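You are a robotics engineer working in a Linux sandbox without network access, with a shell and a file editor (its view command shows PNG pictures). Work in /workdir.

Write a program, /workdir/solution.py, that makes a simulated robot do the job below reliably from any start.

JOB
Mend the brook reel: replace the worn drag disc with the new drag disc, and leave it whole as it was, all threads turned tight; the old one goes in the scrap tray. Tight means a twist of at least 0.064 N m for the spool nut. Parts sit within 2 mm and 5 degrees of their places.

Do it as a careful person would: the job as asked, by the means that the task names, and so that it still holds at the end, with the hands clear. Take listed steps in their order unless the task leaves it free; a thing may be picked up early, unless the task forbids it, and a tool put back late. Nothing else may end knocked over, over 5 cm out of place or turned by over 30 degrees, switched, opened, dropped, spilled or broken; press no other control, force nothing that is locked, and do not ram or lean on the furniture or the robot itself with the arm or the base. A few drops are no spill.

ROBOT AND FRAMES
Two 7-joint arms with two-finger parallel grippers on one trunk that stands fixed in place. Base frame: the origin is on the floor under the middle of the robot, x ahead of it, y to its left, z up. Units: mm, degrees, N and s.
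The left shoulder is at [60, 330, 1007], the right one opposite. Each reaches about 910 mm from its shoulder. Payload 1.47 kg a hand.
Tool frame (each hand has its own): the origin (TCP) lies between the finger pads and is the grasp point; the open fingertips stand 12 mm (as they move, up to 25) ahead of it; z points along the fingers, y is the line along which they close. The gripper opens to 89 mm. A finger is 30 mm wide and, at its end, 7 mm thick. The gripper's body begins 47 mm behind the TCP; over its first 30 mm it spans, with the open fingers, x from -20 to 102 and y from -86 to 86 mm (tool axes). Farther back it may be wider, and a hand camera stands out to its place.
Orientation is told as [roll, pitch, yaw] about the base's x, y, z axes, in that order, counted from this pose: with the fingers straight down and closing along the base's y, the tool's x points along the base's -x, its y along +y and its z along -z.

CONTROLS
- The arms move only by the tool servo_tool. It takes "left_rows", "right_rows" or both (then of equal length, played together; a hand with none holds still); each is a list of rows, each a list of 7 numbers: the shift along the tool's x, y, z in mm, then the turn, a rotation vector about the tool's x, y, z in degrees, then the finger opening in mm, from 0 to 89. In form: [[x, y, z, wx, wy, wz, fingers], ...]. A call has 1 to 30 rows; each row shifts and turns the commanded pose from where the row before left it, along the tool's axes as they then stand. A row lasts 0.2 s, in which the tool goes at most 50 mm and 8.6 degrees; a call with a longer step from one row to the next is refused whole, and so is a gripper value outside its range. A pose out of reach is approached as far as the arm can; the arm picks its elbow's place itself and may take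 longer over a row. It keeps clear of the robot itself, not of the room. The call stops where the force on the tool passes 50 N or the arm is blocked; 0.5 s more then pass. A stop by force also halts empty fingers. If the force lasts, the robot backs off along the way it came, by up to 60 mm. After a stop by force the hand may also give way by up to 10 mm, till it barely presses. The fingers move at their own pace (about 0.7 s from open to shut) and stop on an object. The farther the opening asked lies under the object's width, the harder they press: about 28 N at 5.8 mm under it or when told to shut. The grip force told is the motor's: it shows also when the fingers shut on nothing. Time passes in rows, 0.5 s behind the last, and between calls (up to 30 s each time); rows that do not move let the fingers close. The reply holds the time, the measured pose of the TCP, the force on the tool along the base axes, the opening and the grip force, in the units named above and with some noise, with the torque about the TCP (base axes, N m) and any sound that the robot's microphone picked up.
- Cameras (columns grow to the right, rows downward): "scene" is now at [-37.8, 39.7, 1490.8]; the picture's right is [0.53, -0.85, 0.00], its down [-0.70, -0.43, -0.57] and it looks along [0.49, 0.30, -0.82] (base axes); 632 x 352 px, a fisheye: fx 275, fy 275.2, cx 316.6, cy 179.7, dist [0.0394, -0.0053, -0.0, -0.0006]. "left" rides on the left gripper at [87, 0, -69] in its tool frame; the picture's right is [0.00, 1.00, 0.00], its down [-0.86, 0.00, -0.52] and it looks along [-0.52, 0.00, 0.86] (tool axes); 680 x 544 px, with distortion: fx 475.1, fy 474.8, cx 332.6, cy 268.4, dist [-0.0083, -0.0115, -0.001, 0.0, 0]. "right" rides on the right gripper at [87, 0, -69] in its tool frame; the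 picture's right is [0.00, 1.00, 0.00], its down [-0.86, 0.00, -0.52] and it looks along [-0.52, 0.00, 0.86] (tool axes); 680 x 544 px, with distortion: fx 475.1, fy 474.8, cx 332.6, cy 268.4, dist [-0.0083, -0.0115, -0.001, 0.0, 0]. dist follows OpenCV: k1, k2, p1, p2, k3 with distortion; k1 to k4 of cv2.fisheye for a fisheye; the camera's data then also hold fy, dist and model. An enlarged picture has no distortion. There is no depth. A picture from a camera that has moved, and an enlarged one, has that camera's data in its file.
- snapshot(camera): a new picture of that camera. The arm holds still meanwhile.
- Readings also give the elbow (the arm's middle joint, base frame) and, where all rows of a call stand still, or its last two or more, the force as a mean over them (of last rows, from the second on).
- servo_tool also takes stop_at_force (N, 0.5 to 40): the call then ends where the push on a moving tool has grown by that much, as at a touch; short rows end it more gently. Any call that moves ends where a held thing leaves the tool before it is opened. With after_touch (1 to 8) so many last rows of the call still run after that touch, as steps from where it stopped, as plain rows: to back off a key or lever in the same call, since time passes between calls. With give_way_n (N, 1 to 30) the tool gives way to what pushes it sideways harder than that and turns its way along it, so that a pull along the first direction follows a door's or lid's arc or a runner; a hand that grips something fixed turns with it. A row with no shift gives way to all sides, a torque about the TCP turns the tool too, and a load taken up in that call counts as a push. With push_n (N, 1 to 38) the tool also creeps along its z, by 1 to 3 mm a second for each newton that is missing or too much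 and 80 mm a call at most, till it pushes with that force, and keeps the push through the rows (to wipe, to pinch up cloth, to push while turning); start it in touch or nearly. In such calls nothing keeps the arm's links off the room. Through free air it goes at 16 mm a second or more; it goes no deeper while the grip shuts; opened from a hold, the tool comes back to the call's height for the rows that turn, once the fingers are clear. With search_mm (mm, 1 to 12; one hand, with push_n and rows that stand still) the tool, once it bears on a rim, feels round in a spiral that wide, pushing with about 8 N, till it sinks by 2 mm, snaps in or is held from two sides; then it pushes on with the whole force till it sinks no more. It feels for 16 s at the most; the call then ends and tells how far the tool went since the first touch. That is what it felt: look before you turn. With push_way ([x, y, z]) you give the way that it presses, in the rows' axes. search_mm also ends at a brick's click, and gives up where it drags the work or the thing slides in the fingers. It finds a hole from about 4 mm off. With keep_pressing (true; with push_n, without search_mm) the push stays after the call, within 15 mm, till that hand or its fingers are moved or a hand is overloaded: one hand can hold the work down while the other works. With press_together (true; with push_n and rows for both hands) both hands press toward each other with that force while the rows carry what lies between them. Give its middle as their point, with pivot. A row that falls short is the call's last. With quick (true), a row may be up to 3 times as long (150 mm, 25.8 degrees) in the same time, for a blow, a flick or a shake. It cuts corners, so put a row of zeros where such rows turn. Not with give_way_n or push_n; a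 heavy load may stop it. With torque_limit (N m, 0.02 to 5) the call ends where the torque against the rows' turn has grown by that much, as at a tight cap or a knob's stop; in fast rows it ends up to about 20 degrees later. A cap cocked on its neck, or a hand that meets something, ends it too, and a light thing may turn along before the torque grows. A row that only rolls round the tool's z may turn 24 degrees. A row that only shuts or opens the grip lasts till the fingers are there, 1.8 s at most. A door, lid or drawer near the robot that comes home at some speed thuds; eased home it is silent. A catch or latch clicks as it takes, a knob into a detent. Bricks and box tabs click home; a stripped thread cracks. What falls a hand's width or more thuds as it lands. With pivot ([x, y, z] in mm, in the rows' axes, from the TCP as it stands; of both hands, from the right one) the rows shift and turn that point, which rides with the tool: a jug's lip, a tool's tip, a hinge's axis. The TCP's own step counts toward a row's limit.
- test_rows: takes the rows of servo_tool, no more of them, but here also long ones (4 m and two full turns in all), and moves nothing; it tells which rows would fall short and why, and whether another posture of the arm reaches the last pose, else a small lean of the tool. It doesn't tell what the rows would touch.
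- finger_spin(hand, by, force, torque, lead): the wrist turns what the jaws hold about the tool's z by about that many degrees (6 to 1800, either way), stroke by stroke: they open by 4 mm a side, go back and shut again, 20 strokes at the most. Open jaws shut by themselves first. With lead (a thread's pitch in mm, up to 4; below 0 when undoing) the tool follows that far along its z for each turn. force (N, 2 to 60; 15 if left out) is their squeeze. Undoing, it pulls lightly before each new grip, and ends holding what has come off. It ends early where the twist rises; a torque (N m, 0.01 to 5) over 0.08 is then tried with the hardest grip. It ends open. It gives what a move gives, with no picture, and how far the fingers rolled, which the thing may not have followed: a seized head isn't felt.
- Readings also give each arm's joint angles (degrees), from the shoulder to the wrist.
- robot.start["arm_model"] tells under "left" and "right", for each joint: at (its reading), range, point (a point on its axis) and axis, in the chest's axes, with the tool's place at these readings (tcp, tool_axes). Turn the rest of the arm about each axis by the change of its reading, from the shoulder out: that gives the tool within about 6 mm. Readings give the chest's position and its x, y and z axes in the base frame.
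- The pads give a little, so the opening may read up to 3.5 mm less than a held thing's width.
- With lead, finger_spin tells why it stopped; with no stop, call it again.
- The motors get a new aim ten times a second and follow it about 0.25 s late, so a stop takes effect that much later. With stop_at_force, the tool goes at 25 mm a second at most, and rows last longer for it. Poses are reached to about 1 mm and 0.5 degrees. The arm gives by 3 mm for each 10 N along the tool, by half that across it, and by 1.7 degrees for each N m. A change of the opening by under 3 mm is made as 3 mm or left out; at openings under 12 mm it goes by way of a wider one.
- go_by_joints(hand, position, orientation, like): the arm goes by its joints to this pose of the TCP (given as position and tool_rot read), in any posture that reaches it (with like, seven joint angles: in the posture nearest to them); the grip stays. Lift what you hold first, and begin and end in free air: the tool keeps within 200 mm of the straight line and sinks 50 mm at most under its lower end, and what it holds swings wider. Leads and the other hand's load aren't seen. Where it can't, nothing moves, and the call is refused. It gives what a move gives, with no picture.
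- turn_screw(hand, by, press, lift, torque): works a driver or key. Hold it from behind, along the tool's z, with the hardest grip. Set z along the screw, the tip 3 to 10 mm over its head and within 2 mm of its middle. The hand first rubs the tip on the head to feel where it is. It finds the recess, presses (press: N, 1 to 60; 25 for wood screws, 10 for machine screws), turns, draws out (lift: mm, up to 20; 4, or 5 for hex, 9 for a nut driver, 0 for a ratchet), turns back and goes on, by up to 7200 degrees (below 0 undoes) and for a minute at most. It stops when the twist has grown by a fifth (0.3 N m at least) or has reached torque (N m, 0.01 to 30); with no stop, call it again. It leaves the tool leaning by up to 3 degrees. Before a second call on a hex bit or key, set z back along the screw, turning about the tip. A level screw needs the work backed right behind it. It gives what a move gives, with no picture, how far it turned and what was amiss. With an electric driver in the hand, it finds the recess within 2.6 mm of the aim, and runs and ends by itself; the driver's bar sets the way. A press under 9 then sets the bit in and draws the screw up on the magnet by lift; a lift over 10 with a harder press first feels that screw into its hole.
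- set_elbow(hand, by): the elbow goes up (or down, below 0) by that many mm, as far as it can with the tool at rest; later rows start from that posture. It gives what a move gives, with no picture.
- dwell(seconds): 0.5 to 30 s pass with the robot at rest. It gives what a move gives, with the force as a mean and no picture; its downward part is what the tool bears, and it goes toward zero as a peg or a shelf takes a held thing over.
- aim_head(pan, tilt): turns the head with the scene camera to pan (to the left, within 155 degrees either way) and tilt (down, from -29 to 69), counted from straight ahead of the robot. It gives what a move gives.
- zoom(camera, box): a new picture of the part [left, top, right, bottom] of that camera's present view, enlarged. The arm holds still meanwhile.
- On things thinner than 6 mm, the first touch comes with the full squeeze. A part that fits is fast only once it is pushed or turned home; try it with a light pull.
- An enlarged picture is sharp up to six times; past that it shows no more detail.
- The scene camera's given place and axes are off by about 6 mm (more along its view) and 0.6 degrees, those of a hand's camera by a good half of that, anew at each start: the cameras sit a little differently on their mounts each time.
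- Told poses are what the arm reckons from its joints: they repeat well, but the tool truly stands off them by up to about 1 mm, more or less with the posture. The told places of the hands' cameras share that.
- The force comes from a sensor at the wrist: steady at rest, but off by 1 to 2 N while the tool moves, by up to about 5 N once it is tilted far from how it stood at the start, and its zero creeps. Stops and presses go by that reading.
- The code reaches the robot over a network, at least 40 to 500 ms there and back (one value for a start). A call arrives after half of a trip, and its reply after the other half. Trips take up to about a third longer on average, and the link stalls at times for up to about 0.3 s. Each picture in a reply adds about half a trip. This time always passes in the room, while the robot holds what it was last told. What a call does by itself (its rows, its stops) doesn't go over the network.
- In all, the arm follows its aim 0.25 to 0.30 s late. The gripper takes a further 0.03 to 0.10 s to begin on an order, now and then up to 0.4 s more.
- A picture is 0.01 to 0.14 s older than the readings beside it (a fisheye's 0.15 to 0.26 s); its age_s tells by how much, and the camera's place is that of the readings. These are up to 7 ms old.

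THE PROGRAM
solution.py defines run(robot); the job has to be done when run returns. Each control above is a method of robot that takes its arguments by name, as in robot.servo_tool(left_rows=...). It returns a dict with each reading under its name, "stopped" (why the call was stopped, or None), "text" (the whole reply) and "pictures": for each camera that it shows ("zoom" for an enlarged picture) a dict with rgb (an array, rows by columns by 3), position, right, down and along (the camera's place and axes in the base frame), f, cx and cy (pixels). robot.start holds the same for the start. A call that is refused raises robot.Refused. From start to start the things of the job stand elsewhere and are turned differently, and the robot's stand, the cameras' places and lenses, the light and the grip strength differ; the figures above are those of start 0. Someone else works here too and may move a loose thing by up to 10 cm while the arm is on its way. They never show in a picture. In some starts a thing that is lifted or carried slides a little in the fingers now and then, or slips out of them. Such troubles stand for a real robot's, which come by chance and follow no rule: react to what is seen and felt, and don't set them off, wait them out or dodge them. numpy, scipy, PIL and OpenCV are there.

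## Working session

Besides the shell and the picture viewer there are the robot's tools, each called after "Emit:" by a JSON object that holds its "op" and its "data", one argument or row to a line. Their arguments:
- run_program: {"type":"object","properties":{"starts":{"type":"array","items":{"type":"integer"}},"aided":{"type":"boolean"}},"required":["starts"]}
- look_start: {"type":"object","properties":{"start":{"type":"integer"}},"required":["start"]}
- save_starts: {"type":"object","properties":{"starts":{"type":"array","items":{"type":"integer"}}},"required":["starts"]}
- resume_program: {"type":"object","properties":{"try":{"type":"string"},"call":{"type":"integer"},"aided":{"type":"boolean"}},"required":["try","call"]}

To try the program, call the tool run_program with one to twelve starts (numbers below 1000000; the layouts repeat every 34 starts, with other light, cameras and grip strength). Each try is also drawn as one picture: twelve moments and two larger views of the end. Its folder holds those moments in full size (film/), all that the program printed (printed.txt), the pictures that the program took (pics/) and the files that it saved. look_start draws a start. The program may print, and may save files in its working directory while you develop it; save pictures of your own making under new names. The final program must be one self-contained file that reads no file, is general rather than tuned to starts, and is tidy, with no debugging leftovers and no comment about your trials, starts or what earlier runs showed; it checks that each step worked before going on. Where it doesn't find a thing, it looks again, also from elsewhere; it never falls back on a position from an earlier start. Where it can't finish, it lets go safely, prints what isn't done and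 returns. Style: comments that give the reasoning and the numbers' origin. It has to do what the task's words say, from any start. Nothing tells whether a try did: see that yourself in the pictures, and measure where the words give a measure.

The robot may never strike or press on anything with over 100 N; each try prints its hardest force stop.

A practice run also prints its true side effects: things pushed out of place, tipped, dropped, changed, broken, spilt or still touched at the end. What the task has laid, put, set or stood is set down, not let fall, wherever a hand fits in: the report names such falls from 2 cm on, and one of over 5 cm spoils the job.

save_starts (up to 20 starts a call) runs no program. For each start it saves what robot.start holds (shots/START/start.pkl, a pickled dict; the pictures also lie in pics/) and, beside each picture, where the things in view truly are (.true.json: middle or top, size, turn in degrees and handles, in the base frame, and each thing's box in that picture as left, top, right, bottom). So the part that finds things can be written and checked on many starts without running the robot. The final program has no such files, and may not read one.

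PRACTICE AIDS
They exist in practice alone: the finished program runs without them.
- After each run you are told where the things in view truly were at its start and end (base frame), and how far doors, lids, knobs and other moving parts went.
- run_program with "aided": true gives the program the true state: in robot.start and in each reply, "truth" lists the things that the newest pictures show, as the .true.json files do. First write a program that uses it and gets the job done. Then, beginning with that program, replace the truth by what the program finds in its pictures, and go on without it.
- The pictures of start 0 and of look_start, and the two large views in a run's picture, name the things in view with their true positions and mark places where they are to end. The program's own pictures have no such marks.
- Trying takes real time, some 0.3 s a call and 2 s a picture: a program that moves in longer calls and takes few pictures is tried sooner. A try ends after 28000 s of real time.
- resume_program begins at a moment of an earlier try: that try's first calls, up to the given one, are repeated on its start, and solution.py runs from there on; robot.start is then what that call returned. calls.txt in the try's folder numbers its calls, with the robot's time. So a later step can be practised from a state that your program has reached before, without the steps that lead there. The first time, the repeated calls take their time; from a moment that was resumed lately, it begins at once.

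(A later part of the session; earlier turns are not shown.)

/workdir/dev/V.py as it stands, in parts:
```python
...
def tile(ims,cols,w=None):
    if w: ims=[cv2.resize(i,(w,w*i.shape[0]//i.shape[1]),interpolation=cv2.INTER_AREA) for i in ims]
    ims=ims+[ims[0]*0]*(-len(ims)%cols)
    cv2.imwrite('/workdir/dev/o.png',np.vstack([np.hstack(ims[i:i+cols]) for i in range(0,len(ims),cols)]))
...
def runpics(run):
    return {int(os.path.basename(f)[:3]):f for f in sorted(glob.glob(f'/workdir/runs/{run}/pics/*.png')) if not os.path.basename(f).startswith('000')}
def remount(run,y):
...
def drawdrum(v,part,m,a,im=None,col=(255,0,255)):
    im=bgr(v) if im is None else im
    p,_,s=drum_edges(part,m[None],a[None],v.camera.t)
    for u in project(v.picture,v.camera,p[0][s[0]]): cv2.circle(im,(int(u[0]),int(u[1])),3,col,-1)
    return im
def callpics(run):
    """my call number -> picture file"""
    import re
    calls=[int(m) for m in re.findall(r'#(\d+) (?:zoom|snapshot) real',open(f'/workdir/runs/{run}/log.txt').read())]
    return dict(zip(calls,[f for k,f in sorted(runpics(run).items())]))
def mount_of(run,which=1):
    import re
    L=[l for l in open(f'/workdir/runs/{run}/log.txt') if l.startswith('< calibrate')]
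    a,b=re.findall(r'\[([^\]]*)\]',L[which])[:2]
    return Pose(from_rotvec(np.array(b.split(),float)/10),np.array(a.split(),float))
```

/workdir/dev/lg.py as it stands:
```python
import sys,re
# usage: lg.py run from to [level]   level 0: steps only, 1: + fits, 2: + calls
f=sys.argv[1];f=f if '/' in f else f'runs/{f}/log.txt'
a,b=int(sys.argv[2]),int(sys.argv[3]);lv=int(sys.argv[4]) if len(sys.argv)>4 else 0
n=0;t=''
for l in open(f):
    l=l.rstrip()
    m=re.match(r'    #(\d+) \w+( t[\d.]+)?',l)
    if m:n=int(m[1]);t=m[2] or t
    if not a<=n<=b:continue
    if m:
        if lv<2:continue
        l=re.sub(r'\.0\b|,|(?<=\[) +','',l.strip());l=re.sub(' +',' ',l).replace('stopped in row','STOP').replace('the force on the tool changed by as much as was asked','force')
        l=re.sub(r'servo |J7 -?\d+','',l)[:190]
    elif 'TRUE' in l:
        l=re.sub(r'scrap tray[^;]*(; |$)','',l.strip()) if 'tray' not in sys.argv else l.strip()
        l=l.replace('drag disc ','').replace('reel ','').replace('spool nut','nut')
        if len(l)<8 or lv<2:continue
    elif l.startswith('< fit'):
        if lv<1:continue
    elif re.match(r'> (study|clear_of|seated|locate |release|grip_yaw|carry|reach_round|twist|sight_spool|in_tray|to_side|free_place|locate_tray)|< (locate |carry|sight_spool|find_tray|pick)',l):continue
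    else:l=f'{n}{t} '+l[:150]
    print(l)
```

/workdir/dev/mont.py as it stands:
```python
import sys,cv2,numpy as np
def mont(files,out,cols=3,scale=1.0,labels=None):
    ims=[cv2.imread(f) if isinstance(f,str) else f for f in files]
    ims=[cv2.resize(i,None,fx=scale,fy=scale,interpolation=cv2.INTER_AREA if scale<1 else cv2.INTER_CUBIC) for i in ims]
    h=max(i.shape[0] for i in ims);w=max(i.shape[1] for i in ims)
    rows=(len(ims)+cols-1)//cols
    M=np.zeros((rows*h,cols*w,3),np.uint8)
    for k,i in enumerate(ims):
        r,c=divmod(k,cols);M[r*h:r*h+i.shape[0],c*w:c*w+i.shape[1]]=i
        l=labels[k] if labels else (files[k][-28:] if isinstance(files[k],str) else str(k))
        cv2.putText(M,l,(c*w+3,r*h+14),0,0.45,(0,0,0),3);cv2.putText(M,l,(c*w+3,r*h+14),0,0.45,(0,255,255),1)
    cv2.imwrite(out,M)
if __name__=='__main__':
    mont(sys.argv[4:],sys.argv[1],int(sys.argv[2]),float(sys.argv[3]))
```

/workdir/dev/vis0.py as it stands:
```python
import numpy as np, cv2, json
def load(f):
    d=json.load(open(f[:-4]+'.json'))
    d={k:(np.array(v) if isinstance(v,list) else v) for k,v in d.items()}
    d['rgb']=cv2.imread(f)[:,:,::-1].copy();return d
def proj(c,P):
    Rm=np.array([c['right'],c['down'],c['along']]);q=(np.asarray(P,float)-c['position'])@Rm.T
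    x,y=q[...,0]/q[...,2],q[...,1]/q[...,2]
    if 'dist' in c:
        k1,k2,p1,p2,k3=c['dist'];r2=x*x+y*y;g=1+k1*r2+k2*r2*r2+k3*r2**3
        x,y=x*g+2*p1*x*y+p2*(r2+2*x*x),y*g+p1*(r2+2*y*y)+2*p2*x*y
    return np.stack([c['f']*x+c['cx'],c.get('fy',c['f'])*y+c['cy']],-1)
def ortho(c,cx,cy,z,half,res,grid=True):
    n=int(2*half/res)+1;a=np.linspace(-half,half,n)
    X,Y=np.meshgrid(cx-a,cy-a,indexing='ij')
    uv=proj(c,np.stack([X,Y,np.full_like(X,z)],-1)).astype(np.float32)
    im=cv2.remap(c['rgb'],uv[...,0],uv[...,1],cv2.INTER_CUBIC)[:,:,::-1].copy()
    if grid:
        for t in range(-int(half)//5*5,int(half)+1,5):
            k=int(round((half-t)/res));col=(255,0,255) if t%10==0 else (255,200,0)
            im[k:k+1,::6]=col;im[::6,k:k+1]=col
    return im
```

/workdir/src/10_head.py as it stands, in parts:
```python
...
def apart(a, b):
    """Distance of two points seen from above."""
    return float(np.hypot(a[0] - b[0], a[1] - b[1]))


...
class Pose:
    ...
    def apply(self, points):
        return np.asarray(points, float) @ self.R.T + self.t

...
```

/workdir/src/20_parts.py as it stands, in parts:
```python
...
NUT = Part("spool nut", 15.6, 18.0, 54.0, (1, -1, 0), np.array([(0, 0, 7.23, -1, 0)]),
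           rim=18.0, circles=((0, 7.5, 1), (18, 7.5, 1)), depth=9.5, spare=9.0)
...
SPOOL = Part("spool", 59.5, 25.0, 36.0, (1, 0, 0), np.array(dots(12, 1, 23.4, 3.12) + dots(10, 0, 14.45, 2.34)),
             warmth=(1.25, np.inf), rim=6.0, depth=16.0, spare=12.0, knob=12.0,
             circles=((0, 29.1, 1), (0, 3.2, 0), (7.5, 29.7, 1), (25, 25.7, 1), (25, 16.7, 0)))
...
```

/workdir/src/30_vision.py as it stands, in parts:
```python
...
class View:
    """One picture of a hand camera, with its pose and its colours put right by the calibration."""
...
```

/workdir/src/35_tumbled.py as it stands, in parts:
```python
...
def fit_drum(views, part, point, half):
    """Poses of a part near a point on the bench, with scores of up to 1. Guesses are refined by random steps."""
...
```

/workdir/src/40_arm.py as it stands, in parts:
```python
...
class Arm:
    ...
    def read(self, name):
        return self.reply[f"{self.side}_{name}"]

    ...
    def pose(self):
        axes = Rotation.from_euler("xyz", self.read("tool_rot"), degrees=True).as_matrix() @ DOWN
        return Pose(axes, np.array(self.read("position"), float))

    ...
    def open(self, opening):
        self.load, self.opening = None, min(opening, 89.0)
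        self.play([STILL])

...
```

```bash
cd /workdir; python3 dev/lg.py 024_start37 345 353 2 | cut -c1-150 | grep -v "^< fit"; python3 dev/lg.py 024_start67 146 155 2 | cut -c1-170 | grep -v "^< fit"; cat > dev/t48.py <<'EOF'
exec(open('/workdir/dev/V.py').read())
def sv(run,end):
    c=callpics(run);m=mount_of(run);return [View(load(c[k]),m) for k in sorted(c) if k<=end][-3:]
if __name__=='__main__':
  ims=[]
  for run,end,part,p in(('024_start37',363,NEW,(705,-70,730)),('024_start67',213,SPOOL,(607,-279,730))):
    s=sv(run,end);r=sorted(fit_drum(s,part,np.array(p,float),40),key=lambda f:-f[0]);print([(round(a,2),b.t.round(),round(b.tilt)) for a,b in r[:5]]);pose=r[0][1]
    ims+=[drawdrum(v,part,pose.apply((0,0,-part.height/2)),pose.R[:,2])[60:-60,110:-110] for v in s]
  tile(ims,3)
EOF
python3 dev/t48.py
```

```text
#345 go_by t673 l [460.1 330 997.2] [-0.1 0 24.8] F[-1.4 -0.1 -0.1] T-0.01 w88.9/0.1 
#346 t675.4 r n7 [-8.4 193.1 56.9 0.1 0.1 -34.4] [504.7 -137.9 940] [0.1 0.2 9.4] F[-0.1 0.3 0.3] T0 w88.6/0.1 
#347 snapshot real 1345
347 t675.4 < free_place  = [ 592.1 -114.4  730.8]
347 t675.4 > pick right new P(694.2 -50.2 754.7 y58.5 t90.8) 2.00
347 t675.4 > plan_grip right new P(694.2 -50.2 754.7 y58.5 t90.8) 2.00
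347 t675.4 < plan_grip  = P(686.3 -60.5 786.0 y-130.2 t180.0)
#348 t680.6 r n18 [-27.7 149.7 120. -0.2 -0.2 139.6] [686.8 -61.3 819.2] [0 -0.3 -130.2] F[0.2 0 0.4] T0 w37.1/0 
#349 t681.9 r n2 [0.4 -0.9 5.7 0. 0.3 0. ] [686.6 -60.6 814.2] [0.4 0.1 -130.1] F[0.1 0 0.3] T0 w37.1/0 
#350 t685.2 r n12 [-0.1 -0.4 28.2 0.4 -0.1 0.1] [686.6 -60.4 786.5] [-0.4 0.1 -130.1] F[0.4 0 0.2] T0.01 w37.1/0 
#351 t687.1 r n2 [0. 0. 0. 0. 0. 0.] [687.5 -60.1 789.2] [-0.3 0.3 -130.1] F[0.1 0.3 3.4] T0 w19.4/1.6 
TRUE new 692 -54 754 -39 90; frame 716 -55 754 -91 0
351 t687.1 ! pick Mishap('the new drag disc is not in the fingers')
351 t687.1 ! set_right Mishap('the new drag disc is not in the fingers')
#352 t688.4 r n1 [0. 0. 0. 0. 0. 0.] [685.9 -60.2 786.3] [-0.3 0.3 -130.1] F[0.1 0.1 0.3] T0 w37.4/0 
TRUE new 692 -53 754 -38 90
#353 t690.1 r n4 [0.2 -0.2 -33.5 0. 0. 0. ] [686.5 -61.1 820] [-0.3 0.3 -130.1] F[0.1 0.1 0.2] T0.01 w37.4/0 
#146 snapshot real 498
146 t222.3 < free_place  = [ 709.8 -258.2  730.2]
146 t222.3 > pick right spool P(709.8 -157.6 766.2 y-127.2 t0.0) 2.00
#147 t224.6 r n4 [-69.2 18.4 120.8 0. 0.1 0.9] [711 -157 820.2] [0 0.3 -0.2] F[0.3 0 -0.5] T0 w71.6/0.1 
#148 t225.6 r n2 [1. -0.6 26.7 -0. -0.3 0. ] [709 -157 792.8] [0 -0.2 -0.2] F[0.4 0 0] T0 w71.6/0 
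#149 t228.9 r n9 [-0.8 -0.5 21.3 0. 0.2 0. ] [710.4 -158.8 770.6] [0 -0.2 -0.2] F[0.1 -0.3 -0.2] T0 w71.6/0 
#150 t229.9 r n1 [0.4 0.8 -0.6 0. 0.2 0. ] [709.5 -158.2 770.9] [0 0.3 -0.3] F[0 0.1 -0.5] T0 w71.6/0 
#151 t231.1 r n2 [0. 0. 0. 0. 0. 0.] [709.5 -156.7 771.5] [0.2 0.3 -0.2] F[-0.1 2.4 0.2] T0 w59.5/25.5 
TRUE spool 710 -156 759 -126 0; frame 717 -156 754 -89 0
#152 zoom real 512
152 t231.1 > put_down right [ 709.8 -258.2  730.2] A
#153 t232.7 r n4 [0.2 0.1 -36.1 0. 0. 0. ] [710.3 -158.5 807.6] [0 0.3 -0.2] F[0.3 -0.1 -0.7] T-0.01 w59.5/25 
TRUE spool 711 -158 795 -126 1; frame 716 -154 758 -89 8
#154 t234.3 r n4 [-5.1 -98.4 -0.1 -0.2 -0. 8.6] [708.8 -255.7 806.8] [0.4 0.2 -9.1] F[0.2 0.3 -0.8] T-0.01 w49.6/0.1  ['STOP 4 (right hand): the held thing left the tool;
TRUE spool 708 -283 743 121 166; frame 718 -155 754 -91 0
154 t234.3 ! carry Mishap('the spool is not in the fingers')
154 t234.3 ! put_down Mishap('the spool is not in the fingers')
154 t234.3 ! to_mat Mishap('the spool is not in the fingers')
154 t234.3 ! to_side Mishap('the spool is not in the fingers')
#155 t235.3 r n1 [0. 0. 0. 0. 0. 0.] [708.9 -255.3 806.8] [0.3 0.2 -9.1] F[0 -0.2 -0.5] T0 w71.6/0 
[(0.63, array([674., -49., 745.]), 69), (0.62, array([675., -61., 742.]), 69), (0.61, array([675., -64., 743.]), 69), (0.6, array([676., -85., 741.]), 70), (0.6, array([674., -59., 743.]), 69)]
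[(0.43, array([ 608., -280.,  762.]), 76), (0.22, array([ 612., -280.,  761.]), 111), (0.21, array([ 609., -277.,  767.]), 128), (0.2, array([ 617., -282.,  760.]), 132), (0.19, array([ 621., -279.,  758.]), 69)]Traceback (most recent call last):
  File "/workdir/dev/t48.py", line 9, in <module>
    tile(ims,3)
    ~~~~^^^^^^^
  File "<string>", line 26, in tile
    return _nx.concatenate(arrs, 1, dtype=dtype, casting=casting)
           ~~~~~~~~~~~~~~~^^^^^^^^^^^^^^^^^^^^^^^^^^^^^^^^^^^^^^^
ValueError: all the input array dimensions except for the concatenation axis must match exactly, but along dimension 0, the array at index 0 has size 425 and the array at index 1 has size 424
```

View /workdir/dev/o.png

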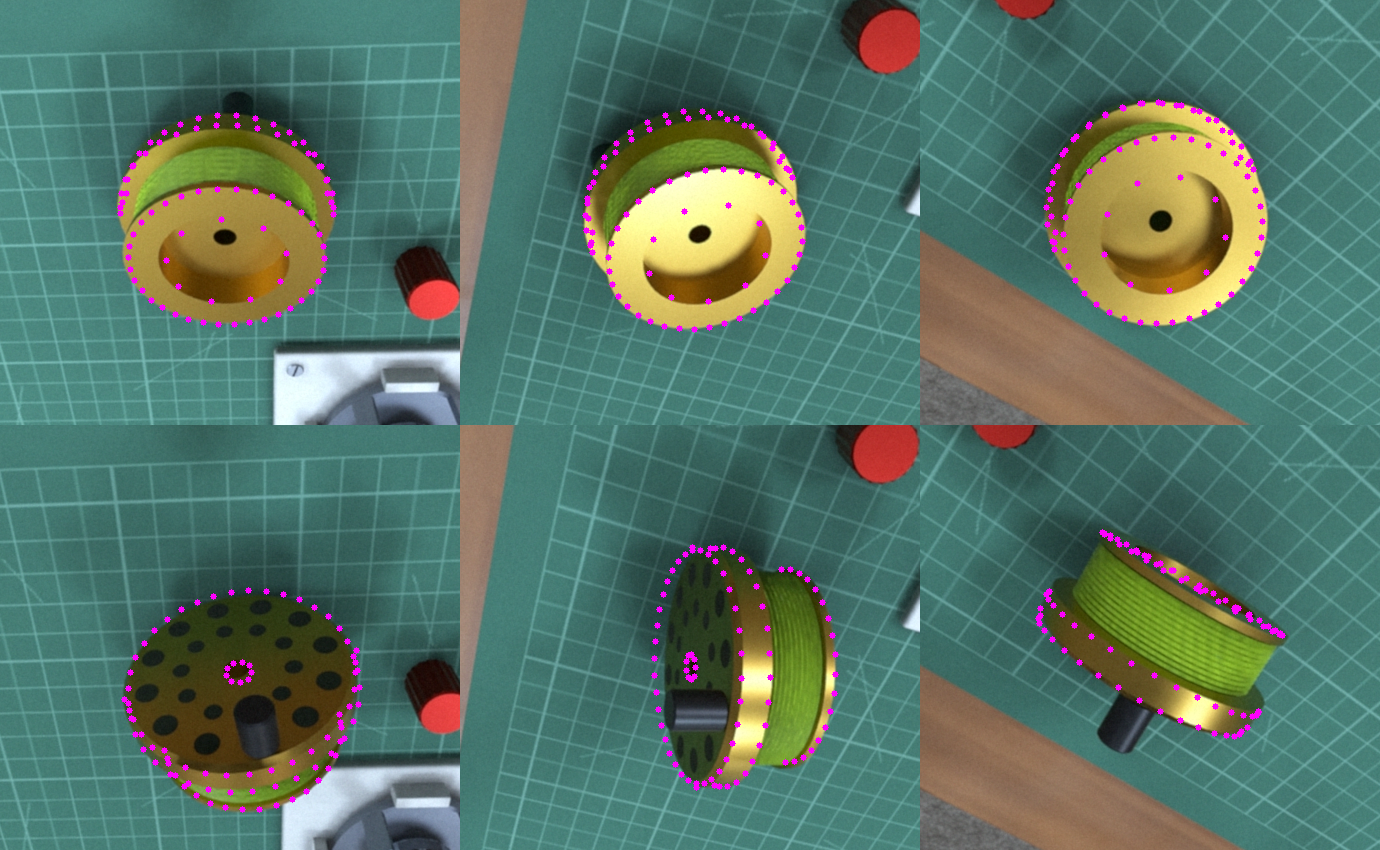

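```bash
cd /workdir; sed -i 's/\[60:-60,110:-110\]/[60:480,110:570]/' dev/t48.py; sed -i "s/,('024_start67',213,SPOOL,(607,-279,730))):/,('024_start37',436,NEW,(700,-55,730))):/" dev/t48.py; python3 dev/t48.py
```

```text
[(0.63, array([674., -49., 745.]), 69), (0.62, array([675., -61., 742.]), 69), (0.61, array([675., -64., 743.]), 69), (0.6, array([676., -85., 741.]), 70), (0.6, array([674., -59., 743.]), 69)]
[(0.35, array([667., -61., 740.]), 112), (0.34, array([668., -48., 739.]), 112), (0.34, array([658., -33., 737.]), 124), (0.33, array([667., -67., 740.]), 112), (0.33, array([668., -29., 738.]), 112)]
```

View /workdir/dev/o.png

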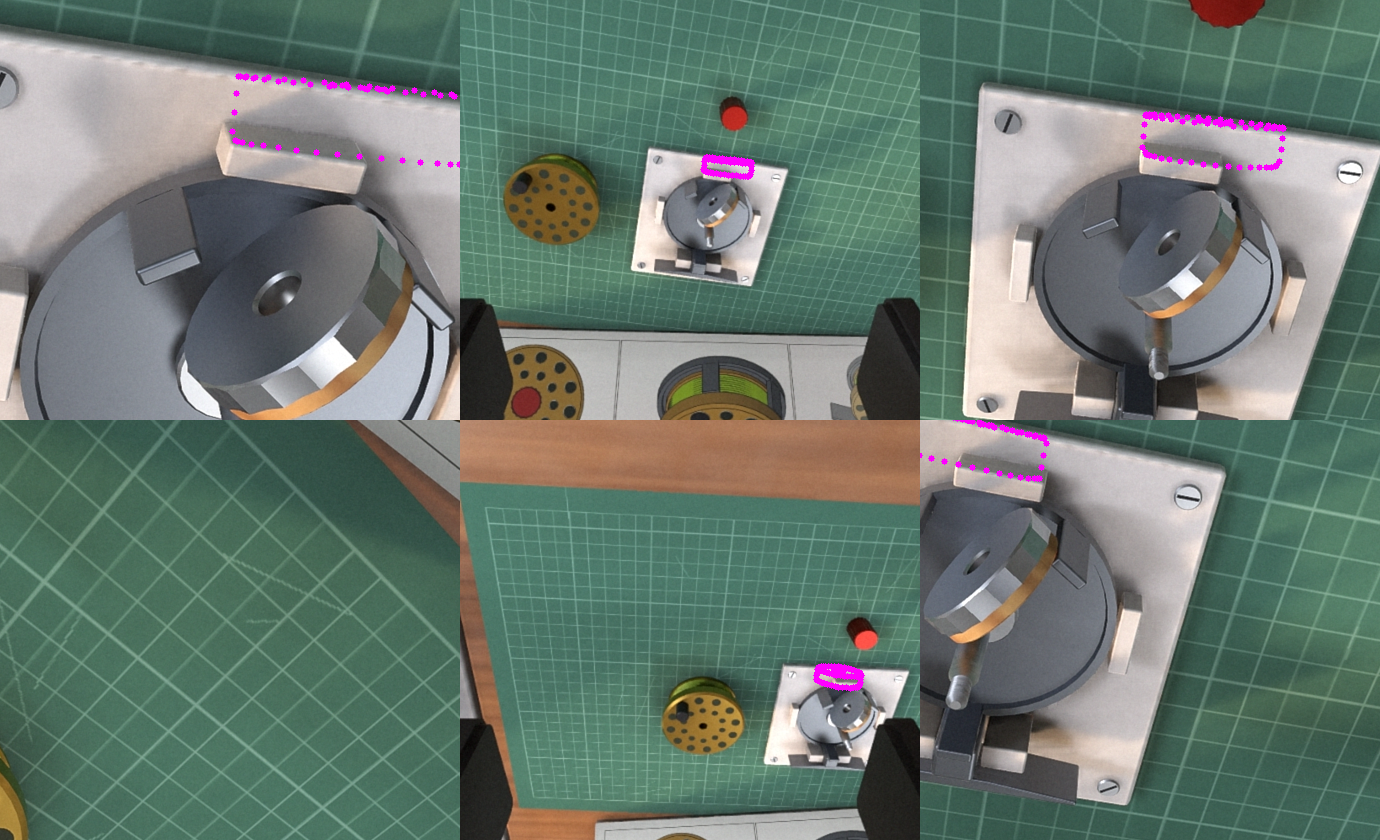

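```bash
cd /workdir; grep -c "zoom real\|snapshot real" runs/024_start37/log.txt; ls runs/024_start37/pics/*.png | wc -l; ls runs/024_start37/pics/*.png | sed 's/.*\///' | sed -n '1,8p;200,206p' | tr '\n' ' ';  ls runs/024_start37/pics/*.png | sed 's/.*\///' | awk -F_ '{print length($1)}' | sort | uniq -c; python3 -c "
import json,glob
f=sorted(glob.glob('/workdir/runs/024_start37/pics/*zoom.json'))[5];print(f,json.load(open(f)).keys())"
```

```text
338
341
000_left.png 000_right.png 000_scene.png 005_right.png 007_zoom.png 010_zoom.png 012_zoom.png 014_zoom.png 635_right.png 638_zoom.png 640_zoom.png 642_zoom.png 644_zoom.png 646_zoom.png 648_zoom.png     335 3
      6 4
/workdir/runs/024_start37/pics/019_zoom.json dict_keys(['position', 'right', 'down', 'along', 'f', 'cx', 'cy', 'age_s'])
```

```bash
cd /workdir; sed -i "s/int(os.path.basename(f)\[:3\]):f/int(os.path.basename(f).split('_')[0]):f/" dev/V.py
cat > dev/t49.py <<'EOF'
exec(open('/workdir/dev/V.py').read())
import re
from multiprocessing import Pool
cv2.setNumThreads(1)
PARTS={'worn':WORN,'new':NEW,'nut':NUT,'spool':SPOOL}
def searches(run):
    L=open(f'/workdir/runs/{run}/log.txt').read().split('\n');c=callpics(run);T={};out=[];cur=None
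    worker=[l for l in L if l.startswith('> sight_spool')][0].split()[2]
    for l in L:
        if 'TRUE' in l:
            for s in l.strip()[5:].split('; '):
                k=re.match(r'(\D+?) (-?\d.*)',s);T[k[1]]=np.array(k[2].split(),float)
        m=re.match(r'> search (\w+) (\w+) \[(.*)\]',l)
        if m: cur=dict(run=run,w=1 if m[1]==worker else 2,part=m[2],pt=np.array(m[3].split(),float),f=[])
        m=re.match(r'    #(\d+) zoom',l)
        if m and cur: cur['f'].append(c[int(m[1])]);cur['call']=int(m[1])
        if l.startswith('< search') and cur:
            cur['T']=dict(T);cur['truth']=T.get({'worn':'worn drag disc','new':'new drag disc','nut':'spool nut','spool':'reel spool'}[cur['part']]);out.append(cur);cur=None
    return out
def views_of(s): return [View(load(f),mount_of(s['run'],s['w'])) for f in s['f']]
def work(s):
    s['pt'][2]=730.3;s['res']=[(a,b.R,b.t) for a,b in fit_drum(views_of(s),PARTS[s['part']],s['pt'],40)];return s
if __name__=='__main__':
    S=[]
    for d in sorted(glob.glob('/workdir/runs/02[234]_start*')): S+=searches(os.path.basename(d))
    print(len(S));keep=[]
    for s in S:
        if not any(k['run']==s['run'] and k['part']==s['part'] and apart(k['pt'],s['pt'])<20 and np.allclose(k['truth'][:3],s['truth'][:3],atol=4) and abs(k['truth'][4]-s['truth'][4])<10 for k in keep): keep.append(s)
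    print(len(keep))
    with Pool(2) as P: R=P.map(work,keep)
    pickle.dump(R,open('/workdir/dev/searches.pkl','wb'))
EOF
time timeout 570 python3 dev/t49.py
```

```text
295
211
real	3m23.774s
user	6m27.880s
sys	0m4.492s
```

```bash
cd /workdir; wc -l src/*.py; cat src/10_head.py src/20_parts.py
```

```text
   86 src/10_head.py
   61 src/20_parts.py
  288 src/30_vision.py
  112 src/35_tumbled.py
  185 src/40_arm.py
  257 src/50_bench.py
  474 src/60_job.py
 1463 total
"""Mend the brook reel: change its drag disc and leave the reel whole and tight."""
from dataclasses import dataclass
from itertools import product

import cv2
import numpy as np
from scipy import fft
from scipy.ndimage import gaussian_filter1d, maximum_filter
from scipy.optimize import least_squares
from scipy.spatial.transform import Rotation

UP = np.array([0.0, 0.0, 1.0])


def unit(vectors):
    return vectors / np.linalg.norm(vectors, axis=-1, keepdims=True)


def turn(axis, degrees):
    """Rotation matrix about an axis of any length."""
    return from_rotvec(unit(np.asarray(axis, float)) * degrees)


def from_rotvec(degrees):
    return Rotation.from_rotvec(degrees, degrees=True).as_matrix()


def to_rotvec(matrix):
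    return Rotation.from_matrix(matrix).as_rotvec(degrees=True)


def wrap(degrees):
    return (degrees + 180.0) % 360.0 - 180.0


def heading(degrees):
    """Level unit vector at that angle from the base's x."""
    return np.array([np.cos(np.radians(degrees)), np.sin(np.radians(degrees)), 0.0])


def apart(a, b):
    """Distance of two points seen from above."""
    return float(np.hypot(a[0] - b[0], a[1] - b[1]))


@dataclass
class Pose:
    """A rigid frame. A part's frame lies in the middle of its top face, with z out of that face."""
    R: np.ndarray
    t: np.ndarray

    def __matmul__(self, other):
        return Pose(self.R @ other.R, self.R @ other.t + self.t)

    def inverse(self):
        return Pose(self.R.T, -self.R.T @ self.t)

    def apply(self, points):
        return np.asarray(points, float) @ self.R.T + self.t

    def shifted(self, by):
        return Pose(self.R, self.t + by)

    def spun(self, degrees):
        return Pose(self.R @ turn(UP, degrees), self.t)

    @property
    def tilt(self):
        return float(np.degrees(np.arccos(np.clip(self.R[2, 2], -1, 1))))

    @property
    def yaw(self):
        """Told by the y axis, which stays level when the tool is leant or a part is tilted."""
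        return float(np.degrees(np.arctan2(-self.R[0, 1], self.R[1, 1])))


def upright(point, yaw=0.0):
    return Pose(turn(UP, yaw), np.array(point, float))


def facing(point, axis):
    """A pose with its z along an axis; its yaw is the way that the axis points."""
    yaw, tilt = np.degrees([np.arctan2(axis[1], axis[0]), np.arccos(np.clip(axis[2], -1, 1))])
    return Pose(turn(UP, yaw) @ turn((0, 1, 0), tilt), np.array(point, float))




# Sizes are in mm. Widths are what the fingers read on the parts; circles and heights are measured
# in enlarged pictures of this make of reel. No position is given here: all are found by looking.
@dataclass(eq=False)
class Part:
    name: str
    width: float        # across the rim that the fingers take
    height: float       # from its back to its face
    seat: float         # height of its face over the bench when it sits in the reel
    tone: tuple         # weights of R, G and B that set its face off from what is around
    rings: np.ndarray   # circles on its face: x, y, radius, sign of the tone's step outward, wall
    warmth: tuple = (0.0, np.inf)   # range of its face's red over its blue; cork has 1.9, a worn lining 1.0
    rim: float = 0.0    # how far that rim reaches down from the face
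    circles: tuple = ()     # its outline as a drum: depth under the face, radius, 1 for a rim or 0 for a hole
    depth: float = 0.0  # how far the fingertips go down its side
    spare: float = 0.0  # how much wider than it the fingers open
    knob: float = 0.0   # how far a knob stands out of its face

    def waist(self, pose):
        """The middle of the rim that the fingers take."""
        return pose.apply((0, 0, -self.rim / 2))

    def hang(self, axes):
        """How far its lowest point lies under the middle of its face, when it is turned to these axes."""
        up = axes[2, 2]
        return max(self.width / 2 * np.hypot(*axes[:2, 2]) + self.height * max(up, 0), -self.knob * up)


def dots(count, first, orbit, radius):
    """Dark dots printed round the spool's face; the knob stands in the place of dot 0."""
    return [(*(orbit * heading(k * 360 / count)[:2]), radius, 1, 0) for k in range(first, count)]


# A wall (+1 a rim, -1 a hole) has nearly its face's colour, so only edges that hide it are used.
# The nut is taken by its upper half, so that the fingertips pass over the spool's knob (top at 48).
NUT = Part("spool nut", 15.6, 18.0, 54.0, (1, -1, 0), np.array([(0, 0, 7.23, -1, 0)]),
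           rim=18.0, circles=((0, 7.5, 1), (18, 7.5, 1)), depth=9.5, spare=9.0)
# The spool is held by its 6 mm flange with 10 mm to spare, still 5 mm over the cradle's lugs.
SPOOL = Part("spool", 59.5, 25.0, 36.0, (1, 0, 0), np.array(dots(12, 1, 23.4, 3.12) + dots(10, 0, 14.45, 2.34)),
             warmth=(1.25, np.inf), rim=6.0, depth=16.0, spare=12.0, knob=12.0,
             circles=((0, 29.1, 1), (0, 3.2, 0), (7.5, 29.7, 1), (25, 25.7, 1), (25, 16.7, 0)))
DISC = ((0, 14.1, 1), (0, 3.2, 0), (8, 14.7, 1), (8, 3.2, 0))     # a lining on a steel back
# Between the frame's pillars the fingers have room to open 4 mm a side round a disc.
NEW = Part("new drag disc", 29.5, 8.0, 20.0, (1, 0, -0.5), np.array([(0, 0, 14.25, -1, 1), (0, 0, 3.2, 1, -1)]),
           warmth=(1.5, 2.6), rim=8.0, circles=DISC, depth=6.7, spare=8.0)
WORN = Part("worn drag disc", 29.5, 8.0, 20.0, (0.3, 0.4, 0.6), np.array([(0, 0, 14.3, 1, 1)]),
            warmth=(0.65, 1.5), rim=8.0, circles=DISC, depth=6.7, spare=8.0)
SPINDLE = Part("spindle", 4.0, 31.0, 43.0, (0.2, 0.3, 0.5), np.array([(0, 0, 1.0, -1, 0)]))   # its bright tip
KNOB = (23.4, 0.0, SPOOL.knob)      # the top of the spool's knob, from the middle of its face
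# The frame in its cradle as round posts: x (toward the foot), y, radius, top. In turn: plate, base,
# spindle, three pillars, the foot with its two blocks, and three lugs.
FRAME_POSTS = np.array(
    [(8, 0, 50, 5), (0, 0, 31, 12), (0, 0, 3, 43), (32, 0, 6, 29), (-21.5, 18, 4, 29), (-21.5, -18, 4, 29)]
    + [(43, y, 4, 27) for y in range(-30, 31, 6)] + [(34, y, 5, 22) for y in (-11, 11)]
    + [(*at, 3, 15) for run in (-7, 0, 7) for at in ((run, 33), (run, -33), (-33, run))], float)
THREAD_TURNS = 6.0      # 4.2 mm of thread at the 0.7 mm pitch of an M4
TIGHT = 0.064           # N m, from the job
TRAY_SIZE, TRAY_HEIGHT, TRAY_WALL = (100.0, 80.0), 22.0, 4.0
TRAY_POSTS = np.array([(0, 0, 45, TRAY_WALL)] + [(x, y, 5, TRAY_HEIGHT) for x in range(-48, 49, 8)
                                                 for y in range(-40, 41, 8) if abs(x) == 48 or abs(y) == 40], float)
```

```bash
cd /workdir; cat src/30_vision.py
```

```text
def camera_pose(picture):
    return Pose(np.array([picture[k] for k in ("right", "down", "along")], float).T,
                np.array(picture["position"], float))


def project(lens, camera, points):
    """Pixels of base-frame points, by OpenCV's lens model; points far off the axis get -1."""
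    q = camera.inverse().apply(points)
    x, y = np.moveaxis(q[..., :2] / np.maximum(q[..., 2:], 1e-3), -1, 0)
    k1, k2, p1, p2, k3 = lens.get("dist", (0, 0, 0, 0, 0))
    r2 = np.minimum(x * x + y * y, 2.0)
    gain = 1 + r2 * (k1 + r2 * (k2 + r2 * k3))
    u = lens["f"] * (x * gain + 2 * p1 * x * y + p2 * (r2 + 2 * x * x)) + lens["cx"]
    v = lens.get("fy", lens["f"]) * (y * gain + p1 * (r2 + 2 * y * y) + 2 * p2 * x * y) + lens["cy"]
    return np.where((r2 < 2.0)[..., None], np.stack([u, v], -1), -1).astype(np.float32)


class View:
    """One picture of a hand camera, with its pose and its colours put right by the calibration."""

    def __init__(self, picture, mount, gains=1.0):
        self.picture = picture
        self.rgb = np.asarray(picture["rgb"] * gains, np.float32)
        self.told = camera_pose(picture)
        self.camera = self.told @ mount

    def grain(self, point):
        """Millimetres that one pixel covers at a point."""
        return float(np.linalg.norm(point - self.camera.t) / self.picture["f"])

    def meet(self, points, height):
        """Where the lines of sight through points pass a height."""
        sight = points - self.camera.t
        return points + sight * (height - points[..., 2:]) / sight[..., 2:]

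    def sample(self, points, spacing=0.0):
        """Colours at a 2-D array of points, blurred to suit their spacing; NaN outside the picture."""
        blur = 0.5 * spacing / self.grain(points.reshape(-1, 3).mean(0))
        rgb = cv2.GaussianBlur(self.rgb, (0, 0), blur) if blur > 0.6 else self.rgb
        pixels = project(self.picture, self.camera, points)
        return cv2.remap(rgb, pixels, None, cv2.INTER_LINEAR, borderValue=(np.nan,) * 3)

    def plan(self, plane, half, spacing):
        """The picture laid flat on a plane, where circles are round: its points and their colours."""
        steps = np.arange(-half, half + spacing / 2, spacing)
        x, y = np.meshgrid(steps, steps)
        points = plane.apply(np.stack([x, y, np.zeros_like(x)], -1))
        return points, self.sample(points, spacing)

    def colour(self, pose, radius):
        """Median colour along a circle round a pose."""
        circle = pose.apply([[radius * heading(angle) for angle in range(0, 360, 6)]])
        return np.median(np.nan_to_num(self.sample(circle)[0]), axis=0)


def ring_points(part, gap, eye):
    """Points about gap apart on those of the part's edges that are clean as seen from eye (part frame).

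    Returns each point's circle and its outward direction.
    """
    counts = np.maximum(24, (2 * np.pi * part.rings[:, 2] / gap).astype(int))
    angles = np.concatenate([np.arange(n) * 2 * np.pi / n for n in counts])
    rings, outward = np.repeat(part.rings, counts, axis=0), np.stack([np.cos(angles), np.sin(angles)], -1)
    # A wall that is seen under less than 0.1 rad is too thin in the picture to shift the edge much.
    wall_seen = rings[:, 4] * (outward @ eye[:2] - rings[:, 2]) > 0.1 * eye[2]
    return rings[~wall_seen], outward[~wall_seen]


def trace(view, part, pose, reach):
    """Find each circle's edge within reach of where the pose puts it.

    Returns the rays to the edge points (camera frame), their circles, and how many were sought.
    """
    rings, outward = ring_points(part, 0.8, pose.inverse().apply(view.camera.t))
    step = max(0.04, view.grain(pose.t) / 3)
    offsets = np.arange(-reach - 8 * step, reach + 8.5 * step, step)

    def at(offset):
        flat = rings[:, None, :2] + outward[:, None] * (rings[:, 2:3] + offset)[..., None]
        return pose.apply(np.concatenate([flat, np.zeros_like(flat[..., :1])], -1))

    tone = view.sample(at(offsets[None])) @ np.array(part.tone, np.float32)
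    slope = np.nan_to_num(gaussian_filter1d(tone, 2.5, axis=1, order=1) * rings[:, 3:4])
    best = slope[:, 8:-8].argmax(1) + 8
    before, peak, after = (slope[np.arange(len(best)), best + k] for k in (-1, 0, 1))
    # A slope of 1 is a step of some 8 grey levels, which is above the grain of these cameras.
    found = (peak > 1.0) & (peak >= before) & (peak >= after)
    nudge = 0.5 * (after - before) / np.maximum(2 * peak - before - after, 1e-6)
    edges = at((offsets[best] + step * np.clip(nudge, -0.5, 0.5))[:, None])[:, 0]
    return view.camera.inverse().apply(edges[found]), rings[found], len(rings)


def misfit(camera, pose, rays, rings):
    """How far (mm) each ray meets the part's face from its circle."""
    eye = pose.inverse() @ camera
    rays = rays @ eye.R.T
    hits = eye.t[:2] - rays[:, :2] * (eye.t[2] / rays[:, 2:])
    return np.linalg.norm(hits - rings[:, :2], axis=1) - rings[:, 2]


def fit(views, part, guess, free_height=False, free_tilt=False):
    """Fit the part's circles to the edges in the views. Returns its pose and the share of edge that fits."""
    free = np.array([True, True, free_height, free_tilt, free_tilt, part is SPOOL])
    slack = max(0.15, 0.5 * max(view.grain(guess.t) for view in views))
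    reach = min(2.0, part.width / 8)
    pose = guess

    def moved(values):
        step = np.zeros(6)
        step[free] = values
        return pose @ Pose(from_rotvec(step[3:]), step[:3])

    def errors(values):
        trial = moved(values)
        return np.concatenate([misfit(v.camera, trial, rays, rings) for v, (rays, rings, _) in zip(views, edges)])

    for width in (reach, max(reach / 2, 3 * slack), 3 * slack):
        if min(pose.inverse().apply(view.camera.t)[2] for view in views) < 10:
            return pose, 0.0            # the face is turned away from a camera
        edges = [trace(view, part, pose, width) for view in views]
        if sum(len(rays) for rays, _, _ in edges) < 12:
            return pose, 0.0
        result = least_squares(errors, np.zeros(free.sum()), loss="cauchy", f_scale=max(slack, width / 4),
                               max_nfev=30)
        pose = moved(result.x)
    return pose, float(np.sum(np.abs(result.fun) < 1.5 * slack) / sum(n for _, _, n in edges))


def spot(view, part, plane, half, count=3):
    """Likely poses of a part whose face lies in a plane, within half of that plane's origin.

    Each place is scored by how well the tone's gradient points across the part's circles there.
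    """
    spacing = max(min(0.3, part.width / 30), view.grain(plane.t), half / 450)
    points, rgb = view.plan(plane, half + part.width / 2, spacing)
    tone = cv2.GaussianBlur(rgb @ np.array(part.tone, np.float32), (0, 0), 1.0)
    slope = np.nan_to_num(np.stack(np.gradient(tone)[::-1]))
    slope /= np.hypot(*slope) + 3.0          # faint edges count nearly as much as glaring ones
    rings, outward = ring_points(part, spacing, plane.inverse().apply(view.camera.t))
    size = int(part.width / 2 / spacing) + 2

    def stencil(yaw):
        spin = turn(UP, yaw)[:2, :2]
        cells = np.rint((rings[:, :2] + outward * rings[:, 2:3]) @ spin.T / spacing).astype(int) + size
        kernels = np.zeros((2, 2 * size + 1, 2 * size + 1), np.float32)
        for kernel, weights in zip(kernels, (outward @ spin.T * rings[:, 3:4]).T):
            np.add.at(kernel, (cells[:, 1], cells[:, 0]), weights / len(rings))
        return kernels

    # The spool's outer dots repeat every 30 degrees; that places it, and its turn is settled after.
    yaws = range(0, 30, 4) if part is SPOOL else [0]
    score = np.max([sum(cv2.filter2D(s, -1, k) for s, k in zip(slope, stencil(yaw))) for yaw in yaws], axis=0)
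    score[:size], score[-size:], score[:, :size], score[:, -size:] = -1, -1, -1, -1
    poses = []
    for _ in range(count):
        row, column = np.unravel_index(score.argmax(), score.shape)
        if score[row, column] < 0.1:
            break
        pose = Pose(plane.R, points[row, column])
        if part is SPOOL:
            patch = slope[:, row - size:row + size + 1, column - size:column + size + 1]
            pose = pose.spun(max(range(0, 180, 2), key=lambda angle: np.sum(patch * stencil(angle))))
        poses.append(pose)
        cv2.circle(score, (int(column), int(row)), size // 2, -1, -1)
    return poses


def shows_face(view, part, pose):
    """Whether the colour is right: that tells cork from the worn lining and from a disc's steel back."""
    red, green, blue = view.colour(pose, 0.32 * part.width) + 1
    if part is NUT:
        return view.colour(pose, 1.0)[1] + 1 > 0.6 * green      # its back has a dark hole
    return part.warmth[0] <= red / blue <= part.warmth[1]


def fit_spool(view, guess):
    """Fit the spool and settle its turn: the outer dots repeat every 30 degrees, and all dots every 180."""
    def gold_at_knob(pose):
        rgb = view.sample(pose.apply([[(*KNOB[:2], height) for height in range(4, 12)]]))
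        return np.nan_to_num(rgb[..., 0] - rgb[..., 2]).max()

    guess = fit([view], SPOOL, guess, free_height=True)[0]
    pose, share = max((fit([view], SPOOL, guess.spun(yaw), free_height=True) for yaw in range(0, 180, 30)),
                      key=lambda found: found[1])
    return min(pose, pose.spun(180), key=gold_at_knob), share


def candidates(view, part, plane, half, count=3):
    """Poses near a plane at which a part fits the view at least roughly, the best first."""
    fits = [fit_spool(view, pose) if part is SPOOL else fit([view], part, pose, free_height=True)
            for pose in spot(view, part, plane, half, count)]
    return [pose for pose, share in sorted(fits, key=lambda found: -found[1])
            if share > 0.35 and shows_face(view, part, pose)]


def triangulate(views, poses):
    """The point nearest to the lines of sight from each view to its pose."""
    sights = [unit(pose.t - view.camera.t) for view, pose in zip(views, poses)]
    across = [np.eye(3) - np.outer(sight, sight) for sight in sights]
    return np.linalg.solve(sum(across), sum(a @ view.camera.t for a, view in zip(across, views)))


def calibrate(sightings, guess, known=False):
    """The camera's true seat on its mount, from (view, pose) pairs of the spool in the reel.

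    Turning the wrist between the views shows where the camera sits across the tool. Along the tool
    only a known height shows it, so the guess must have the spool's true height.
    Returns the mount (camera frame), the spool's pose and the median misfit in mm.
    """
    edges = [trace(view, SPOOL, pose, 0.5)[:2] for view, pose in sightings]
    # The mounts are told to sit within some 4 mm and 0.4 degrees; that holds what the views leave open.
    spread = np.array([4, 4, 4, 0.4, 0.4, 0.4, 50, 50, 50])

    def unpack(x):
        return Pose(from_rotvec(x[3:6]), x[:3]), guess if known else guess @ upright((x[6], x[7], 0), x[8])

    def errors(x):
        mount, pose = unpack(x)
        return np.concatenate([misfit(view.told @ mount, pose, *edge) for (view, _), edge in zip(sightings, edges)]
                              + [0.2 * x / spread])

    rough = least_squares(errors, np.zeros(9), loss="soft_l1")
    result = least_squares(errors, rough.x, loss="cauchy", f_scale=0.2)
    return *unpack(result.x), float(np.median(np.abs(result.fun)))


def white_balance(views, point):
    """Gains for red, green and blue that make the cradle plate round a point grey. It is the palest fifth there."""
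    rgb = np.concatenate([view.plan(upright(point), 45, 1.0)[1].reshape(-1, 3) for view in views])
    rgb = rgb[rgb.max(1) < 245]         # glare has lost its colour
    white = np.median(rgb[rgb.min(1) >= np.percentile(rgb.min(1), 80)], axis=0)
    return np.clip(white.mean() / white, 0.75, 1.33)


def foot_direction(views, point):
    """Direction from the spindle to the reel's foot; point is the middle of the white cradle plate.

    The plate's edges give four directions. It reaches out 58 mm under the foot, and 46 at most elsewhere.
    Of views from several sides the brightest counts, since the spool hides a part of the plate in each.
    """
    edges = 0j
    for view in views:
        points, rgb = view.plan(upright(point), 65, 0.5)
        down, across = np.nan_to_num(np.gradient(cv2.GaussianBlur(rgb.min(-1), (0, 0), 1.5)))
        slope = (across + 1j * down) * (np.linalg.norm(points - point, axis=-1) > 40)
        edges += np.sum(np.abs(slope) ** 2 * np.exp(4j * np.angle(slope)))

    def whiteness(angle):
        strip = upright(point, angle).apply([[(52, y, 0) for y in range(-40, 41, 2)]])
        return np.max([np.nan_to_num(view.sample(strip).min(-1)) for view in views], axis=0).mean()

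    return max((wrap(np.degrees(np.angle(edges)) / 4 + 90 * k) for k in range(4)), key=whiteness)


def find_tray(view, point, half):
    """Pose of the floor of the orange tray (x along it), if it shows whole near a point on the bench."""
    spacing = 1.5
    points, rgb = view.plan(upright(point + UP * TRAY_HEIGHT * 0.7), half, spacing)
    red, green, blue = np.moveaxis(np.nan_to_num(rgb), -1, 0)
    # Redder than the gold spool, yellower than the nut, and stronger in colour than wood or cork.
    orange = (red > 1.35 * green) & (green > 1.25 * blue) & (red > 2.9 * blue) & (red > 50)
    orange = cv2.morphologyEx(orange.astype(np.uint8), cv2.MORPH_OPEN, np.ones((2, 2), np.uint8))
    orange = cv2.morphologyEx(orange, cv2.MORPH_CLOSE, np.ones((5, 5), np.uint8))
    for outline in cv2.findContours(orange, cv2.RETR_EXTERNAL, cv2.CHAIN_APPROX_SIMPLE)[0]:
        centre, sides, angle = cv2.minAreaRect(outline)
        excess = np.sort(sides)[::-1] * spacing - TRAY_SIZE
        filled = cv2.contourArea(outline) > 0.6 * sides[0] * sides[1]
        # Seen aslant, its near wall adds to the outline.
        if filled and excess.min() > -9 and excess.max() < 18:
            middle = points[0, 0, :2] + spacing * np.array(centre)
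            return upright((*middle, point[2] + TRAY_WALL), angle + (0 if sides[0] > sides[1] else 90))
    return None


def free_room(view, point, half):
    """Points of the bench round a point, and how far each is from anything that is not bare green mat."""
    spacing = 2.0
    points, rgb = view.plan(upright(point), half, spacing)
    rgb = np.nan_to_num(rgb)
    hue = rgb / (rgb.sum(-1, keepdims=True) + 1)        # shadows leave this nearly alone
    green = (hue[..., 1] > hue[..., 0] + 0.05) & (hue[..., 1] > hue[..., 2] - 0.03)
    if not green.any():
        return points, np.zeros(green.shape)
    bare = np.linalg.norm(hue - np.median(hue[green], axis=0), axis=-1) < 0.06
    bare = cv2.medianBlur(np.pad(bare, 1).astype(np.uint8), 5)     # drops the mat's grid lines
    return points, spacing * cv2.distanceTransform(bare, cv2.DIST_L2, 5)[1:-1, 1:-1]
```

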